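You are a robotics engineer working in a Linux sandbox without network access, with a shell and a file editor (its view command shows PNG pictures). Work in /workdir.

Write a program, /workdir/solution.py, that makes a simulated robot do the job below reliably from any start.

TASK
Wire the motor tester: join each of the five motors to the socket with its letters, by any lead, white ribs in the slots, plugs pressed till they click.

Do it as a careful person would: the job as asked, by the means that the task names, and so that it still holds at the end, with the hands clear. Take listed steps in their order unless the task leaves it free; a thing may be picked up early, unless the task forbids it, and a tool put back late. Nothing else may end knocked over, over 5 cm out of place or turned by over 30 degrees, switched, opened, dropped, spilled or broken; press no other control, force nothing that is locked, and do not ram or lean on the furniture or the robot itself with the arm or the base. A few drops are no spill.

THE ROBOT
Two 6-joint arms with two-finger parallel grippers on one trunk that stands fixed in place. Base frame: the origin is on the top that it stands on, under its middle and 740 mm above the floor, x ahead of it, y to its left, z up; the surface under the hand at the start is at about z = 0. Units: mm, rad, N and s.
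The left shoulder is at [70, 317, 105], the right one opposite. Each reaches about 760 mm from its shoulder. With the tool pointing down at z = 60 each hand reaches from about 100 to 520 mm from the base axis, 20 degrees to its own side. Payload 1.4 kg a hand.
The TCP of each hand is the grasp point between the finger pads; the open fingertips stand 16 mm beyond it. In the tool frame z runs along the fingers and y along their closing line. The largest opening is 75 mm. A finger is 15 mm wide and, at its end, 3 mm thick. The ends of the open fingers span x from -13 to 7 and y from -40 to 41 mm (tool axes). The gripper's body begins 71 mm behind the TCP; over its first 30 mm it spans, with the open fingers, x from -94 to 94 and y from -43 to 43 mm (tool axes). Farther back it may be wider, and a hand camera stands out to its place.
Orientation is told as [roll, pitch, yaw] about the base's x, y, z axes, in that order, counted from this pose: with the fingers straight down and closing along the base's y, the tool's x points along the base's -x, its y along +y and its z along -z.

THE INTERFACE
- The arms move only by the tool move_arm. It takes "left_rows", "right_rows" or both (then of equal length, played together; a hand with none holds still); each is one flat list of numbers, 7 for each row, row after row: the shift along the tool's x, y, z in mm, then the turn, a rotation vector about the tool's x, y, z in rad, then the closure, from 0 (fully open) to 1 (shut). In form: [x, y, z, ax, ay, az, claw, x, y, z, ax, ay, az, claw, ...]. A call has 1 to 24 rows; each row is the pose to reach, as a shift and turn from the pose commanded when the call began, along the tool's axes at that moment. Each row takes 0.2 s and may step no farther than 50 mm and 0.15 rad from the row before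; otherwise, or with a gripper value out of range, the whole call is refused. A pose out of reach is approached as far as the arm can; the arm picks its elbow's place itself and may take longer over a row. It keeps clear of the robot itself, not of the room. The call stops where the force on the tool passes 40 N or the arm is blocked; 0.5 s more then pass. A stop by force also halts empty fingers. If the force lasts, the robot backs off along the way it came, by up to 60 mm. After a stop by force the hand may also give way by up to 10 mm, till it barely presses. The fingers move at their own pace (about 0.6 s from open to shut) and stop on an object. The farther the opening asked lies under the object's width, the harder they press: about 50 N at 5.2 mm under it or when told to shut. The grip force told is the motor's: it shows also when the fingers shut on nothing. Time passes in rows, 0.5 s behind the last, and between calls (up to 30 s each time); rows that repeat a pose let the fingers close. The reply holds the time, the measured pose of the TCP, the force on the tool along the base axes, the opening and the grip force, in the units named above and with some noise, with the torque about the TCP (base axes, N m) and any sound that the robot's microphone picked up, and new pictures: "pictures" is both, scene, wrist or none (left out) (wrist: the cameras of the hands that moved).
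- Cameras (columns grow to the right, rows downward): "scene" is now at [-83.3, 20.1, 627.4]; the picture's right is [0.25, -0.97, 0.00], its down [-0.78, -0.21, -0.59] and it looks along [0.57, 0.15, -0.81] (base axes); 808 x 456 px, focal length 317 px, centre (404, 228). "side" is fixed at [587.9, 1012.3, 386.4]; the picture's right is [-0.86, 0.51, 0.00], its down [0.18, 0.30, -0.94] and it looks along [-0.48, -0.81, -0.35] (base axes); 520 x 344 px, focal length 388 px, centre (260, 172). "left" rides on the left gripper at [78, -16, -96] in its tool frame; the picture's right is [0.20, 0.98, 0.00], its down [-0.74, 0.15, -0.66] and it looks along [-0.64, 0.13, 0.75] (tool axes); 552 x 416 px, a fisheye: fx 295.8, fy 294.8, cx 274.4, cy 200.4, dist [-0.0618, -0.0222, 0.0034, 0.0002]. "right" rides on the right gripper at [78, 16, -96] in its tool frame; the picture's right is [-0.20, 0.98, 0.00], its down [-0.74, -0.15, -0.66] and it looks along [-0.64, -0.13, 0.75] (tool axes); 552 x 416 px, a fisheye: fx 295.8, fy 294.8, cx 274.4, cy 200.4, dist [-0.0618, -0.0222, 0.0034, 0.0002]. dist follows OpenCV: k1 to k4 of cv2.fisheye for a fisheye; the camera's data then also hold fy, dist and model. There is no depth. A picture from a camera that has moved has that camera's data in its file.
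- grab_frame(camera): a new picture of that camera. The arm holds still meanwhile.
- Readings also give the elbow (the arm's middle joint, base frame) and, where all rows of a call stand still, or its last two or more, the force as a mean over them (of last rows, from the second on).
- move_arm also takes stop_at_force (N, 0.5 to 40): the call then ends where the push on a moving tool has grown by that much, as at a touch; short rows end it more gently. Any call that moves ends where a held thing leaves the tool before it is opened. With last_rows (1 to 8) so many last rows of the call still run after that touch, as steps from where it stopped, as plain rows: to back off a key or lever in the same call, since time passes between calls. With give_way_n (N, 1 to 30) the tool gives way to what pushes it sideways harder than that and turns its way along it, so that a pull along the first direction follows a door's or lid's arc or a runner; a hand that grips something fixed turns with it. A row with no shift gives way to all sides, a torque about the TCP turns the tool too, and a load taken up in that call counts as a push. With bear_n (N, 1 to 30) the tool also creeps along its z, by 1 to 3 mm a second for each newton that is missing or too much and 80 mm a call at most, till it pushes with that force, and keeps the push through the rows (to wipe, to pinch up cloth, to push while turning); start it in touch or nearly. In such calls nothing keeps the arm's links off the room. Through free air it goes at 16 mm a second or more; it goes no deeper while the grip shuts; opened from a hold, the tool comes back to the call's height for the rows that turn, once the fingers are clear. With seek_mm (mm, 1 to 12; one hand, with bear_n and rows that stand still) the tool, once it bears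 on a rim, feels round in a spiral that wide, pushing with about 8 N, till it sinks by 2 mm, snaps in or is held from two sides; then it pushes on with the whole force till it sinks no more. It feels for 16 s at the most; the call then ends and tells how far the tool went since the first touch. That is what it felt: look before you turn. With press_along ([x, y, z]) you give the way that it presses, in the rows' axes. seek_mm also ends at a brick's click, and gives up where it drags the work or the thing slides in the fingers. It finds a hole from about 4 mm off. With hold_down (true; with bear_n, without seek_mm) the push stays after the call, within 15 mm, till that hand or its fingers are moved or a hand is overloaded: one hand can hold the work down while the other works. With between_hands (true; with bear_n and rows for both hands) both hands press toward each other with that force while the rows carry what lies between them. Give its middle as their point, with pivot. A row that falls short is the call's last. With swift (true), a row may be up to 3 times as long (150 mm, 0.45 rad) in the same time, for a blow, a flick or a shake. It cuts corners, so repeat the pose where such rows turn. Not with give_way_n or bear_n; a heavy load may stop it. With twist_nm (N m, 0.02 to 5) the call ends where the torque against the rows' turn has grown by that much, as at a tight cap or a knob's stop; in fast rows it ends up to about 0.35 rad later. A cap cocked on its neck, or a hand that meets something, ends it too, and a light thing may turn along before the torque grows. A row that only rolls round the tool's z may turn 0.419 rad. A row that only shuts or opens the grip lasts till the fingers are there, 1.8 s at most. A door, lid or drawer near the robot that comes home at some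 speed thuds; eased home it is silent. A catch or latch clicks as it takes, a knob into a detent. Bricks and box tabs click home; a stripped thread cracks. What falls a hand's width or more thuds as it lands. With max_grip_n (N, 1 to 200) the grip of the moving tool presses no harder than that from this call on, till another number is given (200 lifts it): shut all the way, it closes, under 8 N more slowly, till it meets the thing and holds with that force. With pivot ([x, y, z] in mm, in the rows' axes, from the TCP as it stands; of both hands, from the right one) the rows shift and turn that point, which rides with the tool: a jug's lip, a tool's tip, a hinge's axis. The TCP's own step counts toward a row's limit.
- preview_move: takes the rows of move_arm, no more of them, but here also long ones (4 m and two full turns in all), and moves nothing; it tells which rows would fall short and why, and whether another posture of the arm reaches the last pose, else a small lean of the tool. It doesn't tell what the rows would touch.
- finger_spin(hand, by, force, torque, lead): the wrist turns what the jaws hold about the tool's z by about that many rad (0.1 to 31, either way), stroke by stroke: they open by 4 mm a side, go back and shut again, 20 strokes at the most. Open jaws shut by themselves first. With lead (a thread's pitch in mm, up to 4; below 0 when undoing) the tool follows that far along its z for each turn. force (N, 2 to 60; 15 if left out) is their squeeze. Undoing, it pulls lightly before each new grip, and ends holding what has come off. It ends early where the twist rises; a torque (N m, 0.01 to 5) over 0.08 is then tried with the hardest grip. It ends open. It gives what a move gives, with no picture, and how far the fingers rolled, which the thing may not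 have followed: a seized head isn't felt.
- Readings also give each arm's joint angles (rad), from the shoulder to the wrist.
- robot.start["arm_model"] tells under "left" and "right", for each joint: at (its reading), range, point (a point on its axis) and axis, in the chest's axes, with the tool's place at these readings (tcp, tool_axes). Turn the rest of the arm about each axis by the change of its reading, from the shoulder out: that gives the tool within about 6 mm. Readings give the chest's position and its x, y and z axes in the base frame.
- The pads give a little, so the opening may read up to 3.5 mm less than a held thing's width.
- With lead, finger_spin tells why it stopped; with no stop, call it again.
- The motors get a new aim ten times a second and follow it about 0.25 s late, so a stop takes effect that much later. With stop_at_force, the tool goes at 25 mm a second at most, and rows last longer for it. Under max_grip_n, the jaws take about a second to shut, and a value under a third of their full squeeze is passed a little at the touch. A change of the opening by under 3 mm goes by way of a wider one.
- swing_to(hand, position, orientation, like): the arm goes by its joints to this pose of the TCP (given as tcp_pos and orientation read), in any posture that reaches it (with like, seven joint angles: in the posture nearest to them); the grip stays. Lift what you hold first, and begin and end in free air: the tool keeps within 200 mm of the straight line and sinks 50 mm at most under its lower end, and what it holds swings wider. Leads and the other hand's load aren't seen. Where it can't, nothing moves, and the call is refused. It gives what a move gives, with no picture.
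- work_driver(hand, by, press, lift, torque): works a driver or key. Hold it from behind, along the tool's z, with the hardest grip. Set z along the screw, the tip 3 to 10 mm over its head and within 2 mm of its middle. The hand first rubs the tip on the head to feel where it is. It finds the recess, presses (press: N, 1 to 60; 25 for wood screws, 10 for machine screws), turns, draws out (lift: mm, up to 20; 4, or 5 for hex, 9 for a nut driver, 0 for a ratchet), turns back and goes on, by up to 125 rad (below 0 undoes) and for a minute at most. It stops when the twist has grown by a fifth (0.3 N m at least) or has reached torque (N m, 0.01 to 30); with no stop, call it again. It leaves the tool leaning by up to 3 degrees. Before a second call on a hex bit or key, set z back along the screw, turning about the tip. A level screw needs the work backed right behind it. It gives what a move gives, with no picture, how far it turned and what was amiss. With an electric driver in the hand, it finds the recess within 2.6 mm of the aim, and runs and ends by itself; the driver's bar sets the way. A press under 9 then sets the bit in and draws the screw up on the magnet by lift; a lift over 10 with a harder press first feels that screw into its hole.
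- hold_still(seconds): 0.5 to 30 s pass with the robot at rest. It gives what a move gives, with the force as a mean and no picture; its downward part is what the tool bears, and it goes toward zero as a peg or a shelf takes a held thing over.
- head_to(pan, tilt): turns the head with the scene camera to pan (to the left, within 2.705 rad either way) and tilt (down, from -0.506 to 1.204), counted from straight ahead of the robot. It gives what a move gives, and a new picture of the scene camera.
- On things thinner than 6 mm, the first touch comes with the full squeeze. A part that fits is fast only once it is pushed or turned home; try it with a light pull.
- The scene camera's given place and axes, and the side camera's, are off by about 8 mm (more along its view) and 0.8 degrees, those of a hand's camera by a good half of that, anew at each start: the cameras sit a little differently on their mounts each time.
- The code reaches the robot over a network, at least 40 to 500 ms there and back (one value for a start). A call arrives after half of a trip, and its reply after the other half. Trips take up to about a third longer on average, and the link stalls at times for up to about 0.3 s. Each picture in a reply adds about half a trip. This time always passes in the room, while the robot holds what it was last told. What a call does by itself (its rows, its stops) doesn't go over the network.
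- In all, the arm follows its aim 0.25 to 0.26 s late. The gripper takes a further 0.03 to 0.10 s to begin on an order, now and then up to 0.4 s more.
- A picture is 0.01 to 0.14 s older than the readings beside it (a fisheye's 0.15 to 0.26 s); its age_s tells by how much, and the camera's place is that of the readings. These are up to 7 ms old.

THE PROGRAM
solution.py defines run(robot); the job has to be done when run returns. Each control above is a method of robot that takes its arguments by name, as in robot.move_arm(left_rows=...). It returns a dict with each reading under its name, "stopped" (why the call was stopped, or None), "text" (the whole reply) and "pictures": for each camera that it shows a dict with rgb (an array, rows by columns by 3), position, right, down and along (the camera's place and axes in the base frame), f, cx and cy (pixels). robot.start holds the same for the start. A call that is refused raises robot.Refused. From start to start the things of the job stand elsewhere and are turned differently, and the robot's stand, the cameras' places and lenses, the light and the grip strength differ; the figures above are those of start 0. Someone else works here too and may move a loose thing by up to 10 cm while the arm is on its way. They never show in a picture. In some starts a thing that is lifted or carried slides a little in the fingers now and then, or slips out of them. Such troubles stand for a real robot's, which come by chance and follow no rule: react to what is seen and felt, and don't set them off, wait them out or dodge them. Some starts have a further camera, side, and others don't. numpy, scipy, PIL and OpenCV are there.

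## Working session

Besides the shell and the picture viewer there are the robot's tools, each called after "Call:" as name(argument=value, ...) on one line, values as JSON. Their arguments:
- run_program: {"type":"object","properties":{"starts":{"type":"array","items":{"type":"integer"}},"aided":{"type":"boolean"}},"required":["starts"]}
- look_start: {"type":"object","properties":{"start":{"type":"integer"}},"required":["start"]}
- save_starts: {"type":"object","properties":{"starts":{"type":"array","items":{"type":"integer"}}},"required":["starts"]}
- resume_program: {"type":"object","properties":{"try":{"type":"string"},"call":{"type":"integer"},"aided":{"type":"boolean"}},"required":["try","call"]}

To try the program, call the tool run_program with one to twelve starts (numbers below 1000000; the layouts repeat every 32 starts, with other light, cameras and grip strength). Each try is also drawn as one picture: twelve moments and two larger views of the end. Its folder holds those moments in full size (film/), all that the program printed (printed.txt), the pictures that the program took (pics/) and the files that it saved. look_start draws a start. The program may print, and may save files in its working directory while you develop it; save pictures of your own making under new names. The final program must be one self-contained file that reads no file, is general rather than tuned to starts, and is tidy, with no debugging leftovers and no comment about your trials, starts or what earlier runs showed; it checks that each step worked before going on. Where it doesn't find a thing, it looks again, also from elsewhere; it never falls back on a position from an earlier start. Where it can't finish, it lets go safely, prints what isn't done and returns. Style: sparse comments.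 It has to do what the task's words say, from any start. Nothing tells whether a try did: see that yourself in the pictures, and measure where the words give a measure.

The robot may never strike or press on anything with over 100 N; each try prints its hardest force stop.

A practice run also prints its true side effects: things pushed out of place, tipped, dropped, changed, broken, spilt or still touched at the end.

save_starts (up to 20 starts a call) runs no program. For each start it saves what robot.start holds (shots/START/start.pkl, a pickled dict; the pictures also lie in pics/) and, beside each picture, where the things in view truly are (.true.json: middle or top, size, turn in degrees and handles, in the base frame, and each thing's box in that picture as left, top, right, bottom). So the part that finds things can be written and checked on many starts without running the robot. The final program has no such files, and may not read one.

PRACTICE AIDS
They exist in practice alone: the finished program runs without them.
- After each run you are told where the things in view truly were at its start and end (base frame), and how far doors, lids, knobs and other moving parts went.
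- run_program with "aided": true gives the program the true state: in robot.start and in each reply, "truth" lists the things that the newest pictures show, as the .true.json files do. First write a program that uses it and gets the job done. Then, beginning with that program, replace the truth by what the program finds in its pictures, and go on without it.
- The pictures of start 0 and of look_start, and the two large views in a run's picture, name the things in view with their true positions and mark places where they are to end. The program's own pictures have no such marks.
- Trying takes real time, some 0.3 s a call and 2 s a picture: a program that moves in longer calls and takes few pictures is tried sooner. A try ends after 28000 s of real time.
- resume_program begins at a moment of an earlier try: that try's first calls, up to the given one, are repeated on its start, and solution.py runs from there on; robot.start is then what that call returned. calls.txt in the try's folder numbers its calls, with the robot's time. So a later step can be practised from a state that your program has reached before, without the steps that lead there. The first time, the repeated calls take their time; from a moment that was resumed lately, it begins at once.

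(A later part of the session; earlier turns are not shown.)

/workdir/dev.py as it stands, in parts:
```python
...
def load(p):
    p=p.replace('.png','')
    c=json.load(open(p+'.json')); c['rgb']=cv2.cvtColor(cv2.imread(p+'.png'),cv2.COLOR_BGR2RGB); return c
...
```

View /workdir/runs/023_start0/film.png

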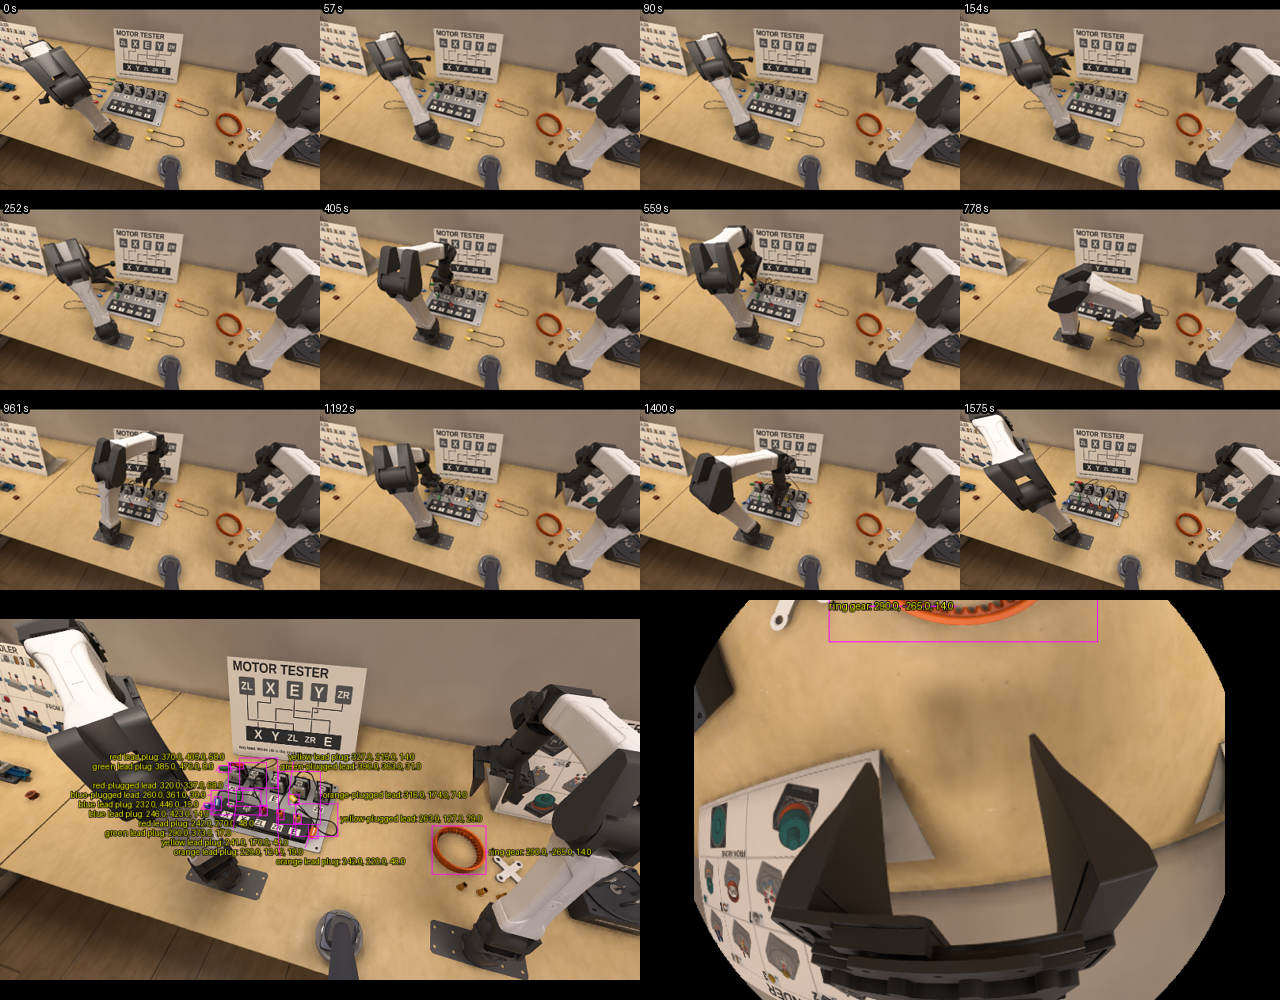

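```bash
cd /workdir; python -c "
import pickle,numpy as np
np.set_printoptions(suppress=True,precision=2,linewidth=200)
s=pickle.load(open('shots/0/start.pkl','rb'))
for h in ('left','right'):
    m=s['arm_model'][h]
    for k in m: print(h,k,np.array(m[k]).tolist())
"; python - <<'E'
import json,glob
for k in range(0,32):
    d={}
    for f in glob.glob(f'/workdir/shots/{k}/pics/*.true.json'):
        for t in json.load(open(f))['things']:
            d[(t['name'],tuple(t.get('centre',[])))]=t
    print(k,' '.join(f"{n.split()[0][:2]}({c[0]:.0f},{c[1]:.0f},{t['yaw']:.0f})" for (n,c),t in sorted(d.items()) if n.endswith('lead plug')))
E
```

```text
left at [-1.02573, 0.03054, 0.0, 1.79437, 1.30778, 1.58074, -1.02206]
left range [[-2.58309, 3.01942], [-1.53589, 2.05949], [0.0, 0.0], [0.03491, 3.05433], [-1.53589, 1.53589], [0.03491, 3.10669], [-2.05949, 2.05949]]
left point [[60.0, 300.0, -40.9], [70.4, 317.1, 0.0], [70.4, 317.1, 0.0], [74.6, 324.0, 263.9], [205.4, 539.6, 260.4], [226.2, 574.0, 186.8], [205.5, 540.7, 151.1]]
left axis [[0.0, 0.0, -1.0], [-0.8551, 0.5185, 0.0], [0.0, 0.0, 0.0], [-0.8551, 0.5185, 0.0], [-0.8551, 0.5185, 0.0], [0.5185, 0.855, 0.0089], [0.004, -0.0128, 0.9999]]
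left slides [False, False, False, False, False, False, False]
left tcp [161.0, 542.2, 20.3]
left tool_axes [[-1.0, -0.0037, 0.0039], [-0.0036, 0.9999, 0.0128], [-0.004, 0.0128, -0.9999]]
right at [0.00803, 0.44942, 0.0, 1.26327, 1.44793, 1.56329, 0.00908]
right range [[-2.58309, 3.01942], [-1.53589, 2.05949], [0.0, 0.0], [0.03491, 3.05433], [-1.53589, 1.53589], [0.03491, 3.10669], [-2.05949, 2.05949]]
right point [[60.0, -300.0, -40.9], [80.0, -299.8, 0.0], [80.0, -299.8, 0.0], [194.7, -298.9, 237.8], [445.7, -296.9, 262.6], [483.8, -296.6, 187.8], [443.6, -296.7, 153.3]]
right axis [[0.0, 0.0, 1.0], [-0.008, 1.0, 0.0], [0.0, 0.0, 0.0], [-0.008, 1.0, 0.0], [-0.008, 1.0, 0.0], [-0.9998, -0.008, 0.0191], [-0.0191, 0.0074, -0.9998]]
right slides [False, False, False, False, False, False, False]
right tcp [397.1, -295.6, 23.2]
right tool_axes [[-0.9998, 0.0011, 0.0191], [0.0012, 1.0, 0.0074], [-0.0191, 0.0074, -0.9998]]
0 bl(278,503,0) bl(322,503,0) gr(386,489,5) gr(430,493,5) or(336,24,172) or(380,18,172) re(186,494,14) re(229,504,14) ye(103,132,-179) ye(147,132,-179)
1 bl(251,550,-5) bl(294,546,-5) gr(360,523,-2) gr(404,522,-2) or(317,5,158) or(358,-12,158) re(185,516,-32) re(223,493,-32) ye(85,144,-164) ye(127,156,-164)
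2 bl(275,450,-28) bl(315,434,-22) gr(438,411,-22) gr(478,395,-22) or(276,-81,-155) or(316,-62,-155) re(187,412,-29) re(225,391,-29) ye(122,-38,-154) ye(161,-19,-154)
3 bl(127,489,-4) bl(171,486,-4) gr(339,509,28) gr(378,529,28) or(317,-7,-152) or(356,14,-152) re(126,540,6) re(170,544,6) ye(62,49,172) ye(105,43,172)
4 bl(228,532,-17) bl(270,520,-17) gr(379,525,-9) gr(423,518,-9) or(210,9,175) or(254,5,175) re(140,487,5) re(183,491,5) ye(74,42,154) ye(113,22,154)
5 bl(179,548,2) bl(223,549,2) gr(323,582,-10) gr(366,575,-10) or(216,92,-177) or(260,94,-177) re(85,536,32) re(122,560,32) ye(58,172,-171) ye(101,179,-171)
6 bl(273,566,-9) bl(317,559,-9) gr(419,561,-12) gr(462,552,-12) or(324,79,152) or(363,59,153) re(159,557,-18) re(201,544,-18) ye(127,74,-165) ye(170,85,-165)
7 bl(219,570,-6) bl(251,576,-16) gr(309,580,30) gr(348,601,33) or(349,81,153) or(388,61,153) re(125,548,30) re(163,570,30) ye(114,59,-158) ye(155,76,-158)
8 bl(278,539,-17) bl(320,526,-18) gr(373,510,8) gr(416,512,10) or(309,35,180) or(353,34,180) re(138,480,2) re(182,482,2) ye(73,136,-166) ye(116,147,-166)
9 bl(244,501,23) bl(285,518,23) gr(362,534,-5) gr(406,530,-5) or(364,45,176) or(408,42,176) re(77,436,-19) re(118,421,-19) ye(83,127,179) ye(127,126,179)
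10 bl(266,445,29) bl(304,467,29) gr(362,448,-8) gr(406,442,-8) or(169,-11,176) or(213,-14,176) re(106,396,11) re(149,404,11) ye(85,42,161) ye(126,28,161)
11 bl(260,489,10) bl(303,496,10) gr(343,561,-29) gr(382,539,-29) or(372,25,-166) or(415,36,-166) re(102,451,-22) re(143,434,-22) ye(76,129,-146) ye(113,153,-146)
12 bl(241,501,18) bl(283,515,18) gr(360,531,-8) gr(403,524,-8) or(288,49,162) or(329,36,162) re(153,472,32) re(190,496,32) ye(195,58,167) ye(238,49,167)
13 bl(251,518,-14) bl(293,507,-14) gr(408,512,23) gr(449,529,23) or(355,41,165) or(397,29,165) re(166,527,-21) re(207,511,-21) ye(71,134,-180) ye(115,134,-180)
14 bl(219,445,-11) bl(249,450,-18) gr(306,442,9) gr(348,441,9) or(325,-11,-156) or(365,7,-156) re(41,461,-28) re(80,440,-28) ye(122,-53,180) ye(166,-53,180)
15 bl(157,447,-4) bl(198,447,-1) gr(240,452,5) gr(281,449,5) or(229,-19,-153) or(268,1,-153) re(13,424,-5) re(57,420,-5) ye(137,-70,-158) ye(178,-53,-158)
16 bl(276,508,-13) bl(320,496,-18) gr(364,506,19) gr(413,531,21) or(281,27,179) or(325,26,179) re(182,482,5) re(225,486,5) ye(104,114,-141) ye(138,142,-141)
17 bl(274,528,18) bl(315,542,18) gr(388,505,8) gr(431,511,8) or(321,4,-141) or(355,32,-141) re(75,462,-33) re(112,438,-33) ye(60,135,-173) ye(103,140,-173)
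18 bl(258,515,24) bl(292,524,19) gr(415,525,-17) gr(457,512,-17) or(270,-7,-151) or(308,15,-151) re(167,524,-6) re(211,519,-3) ye(79,66,-177) ye(123,69,-177)
19 bl(278,488,-5) bl(322,485,-5) gr(360,512,-20) gr(401,497,-20) or(338,40,149) or(376,17,149) re(184,549,-20) re(226,534,-20) ye(65,122,-172) ye(109,129,-172)
20 bl(269,543,22) bl(317,557,23) gr(288,494,4) gr(333,483,-3) or(244,44,142) or(279,17,142) re(174,511,36) re(209,537,36) ye(80,97,-174) ye(124,102,-174)
21 bl(211,537,1) bl(255,537,1) gr(454,498,3) gr(498,501,3) or(174,39,-173) or(218,44,-173) re(134,499,26) re(173,518,26) ye(64,113,-172) ye(108,119,-172)
22 bl(263,497,8) bl(307,503,8) gr(457,496,2) gr(501,498,2) or(292,13,170) or(335,6,170) re(81,427,36) re(116,452,36) ye(166,47,165) ye(208,36,165)
23 bl(248,518,8) bl(291,524,8) gr(405,529,-25) gr(445,511,-25) or(275,53,176) or(319,51,176) re(101,474,18) re(142,487,18) ye(141,27,176) ye(185,23,176)
24 bl(227,497,15) bl(269,509,15) gr(352,551,-16) gr(394,538,-16) or(330,30,-170) or(373,38,-170) re(104,422,29) re(143,443,29) ye(131,83,155) ye(171,64,155)
25 bl(271,517,-5) bl(315,513,-5) gr(392,493,18) gr(433,507,18) or(312,2,178) or(356,1,178) re(181,541,1) re(225,542,1) ye(57,84,173) ye(101,79,173)
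26 bl(206,449,-11) bl(248,436,-12) gr(354,500,-12) gr(397,491,-12) or(228,7,179) or(272,7,179) re(192,507,-3) re(236,503,-2) ye(100,100,-150) ye(139,122,-150)
27 bl(261,505,-6) bl(305,500,-6) gr(419,517,23) gr(460,534,23) or(373,44,157) or(413,27,157) re(158,505,-14) re(200,494,-14) ye(79,88,-173) ye(122,93,-173)
28 bl(262,446,-5) bl(306,442,-3) gr(369,477,25) gr(411,492,24) or(257,-17,150) or(295,-39,150) re(122,464,15) re(164,475,15) ye(102,-10,-173) ye(146,-4,-173)
29 bl(252,497,33) bl(289,522,33) gr(355,511,-14) gr(397,500,-14) or(353,22,168) or(396,13,168) re(109,394,0) re(153,394,0) ye(90,121,-169) ye(133,130,-169)
30 bl(218,539,22) bl(258,556,22) gr(324,545,-8) gr(367,539,-8) or(319,69,169) or(363,61,169) re(98,477,-6) re(142,472,-6) ye(145,107,152) ye(184,86,153)
31 bl(241,497,25) bl(281,514,26) gr(392,489,17) gr(434,502,17) or(368,13,-159) or(409,29,-159) re(99,450,-30) re(139,426,-29) ye(134,56,152) ye(173,35,152)
```

```bash
cd /workdir; ls runs/023_start0/pics | head -20; python - <<'E'
import cv2,glob,numpy as np
fs=sorted(glob.glob('runs/023_start0/pics/*left.png'))
a=cv2.imread('start0/pics/000_side.png')
ims=[cv2.imread(fs[i]) for i in (4,6,7)]
M=np.zeros((832,1104,3),np.uint8)
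M[:344,:520]=a; M[:416,552:]=ims[0]; M[416:,:552]=ims[1]; M[416:,552:]=ims[2]
cv2.imwrite('v/a.png',M)
E
```

```text
000_left.json
000_left.png
000_right.json
000_right.png
000_scene.json
000_scene.png
000_side.json
000_side.png
002_left.json
002_left.png
003_left.json
003_left.png
005_left.json
005_left.png
006_left.json
006_left.png
008_left.json
008_left.png
009_left.json
009_left.png
```

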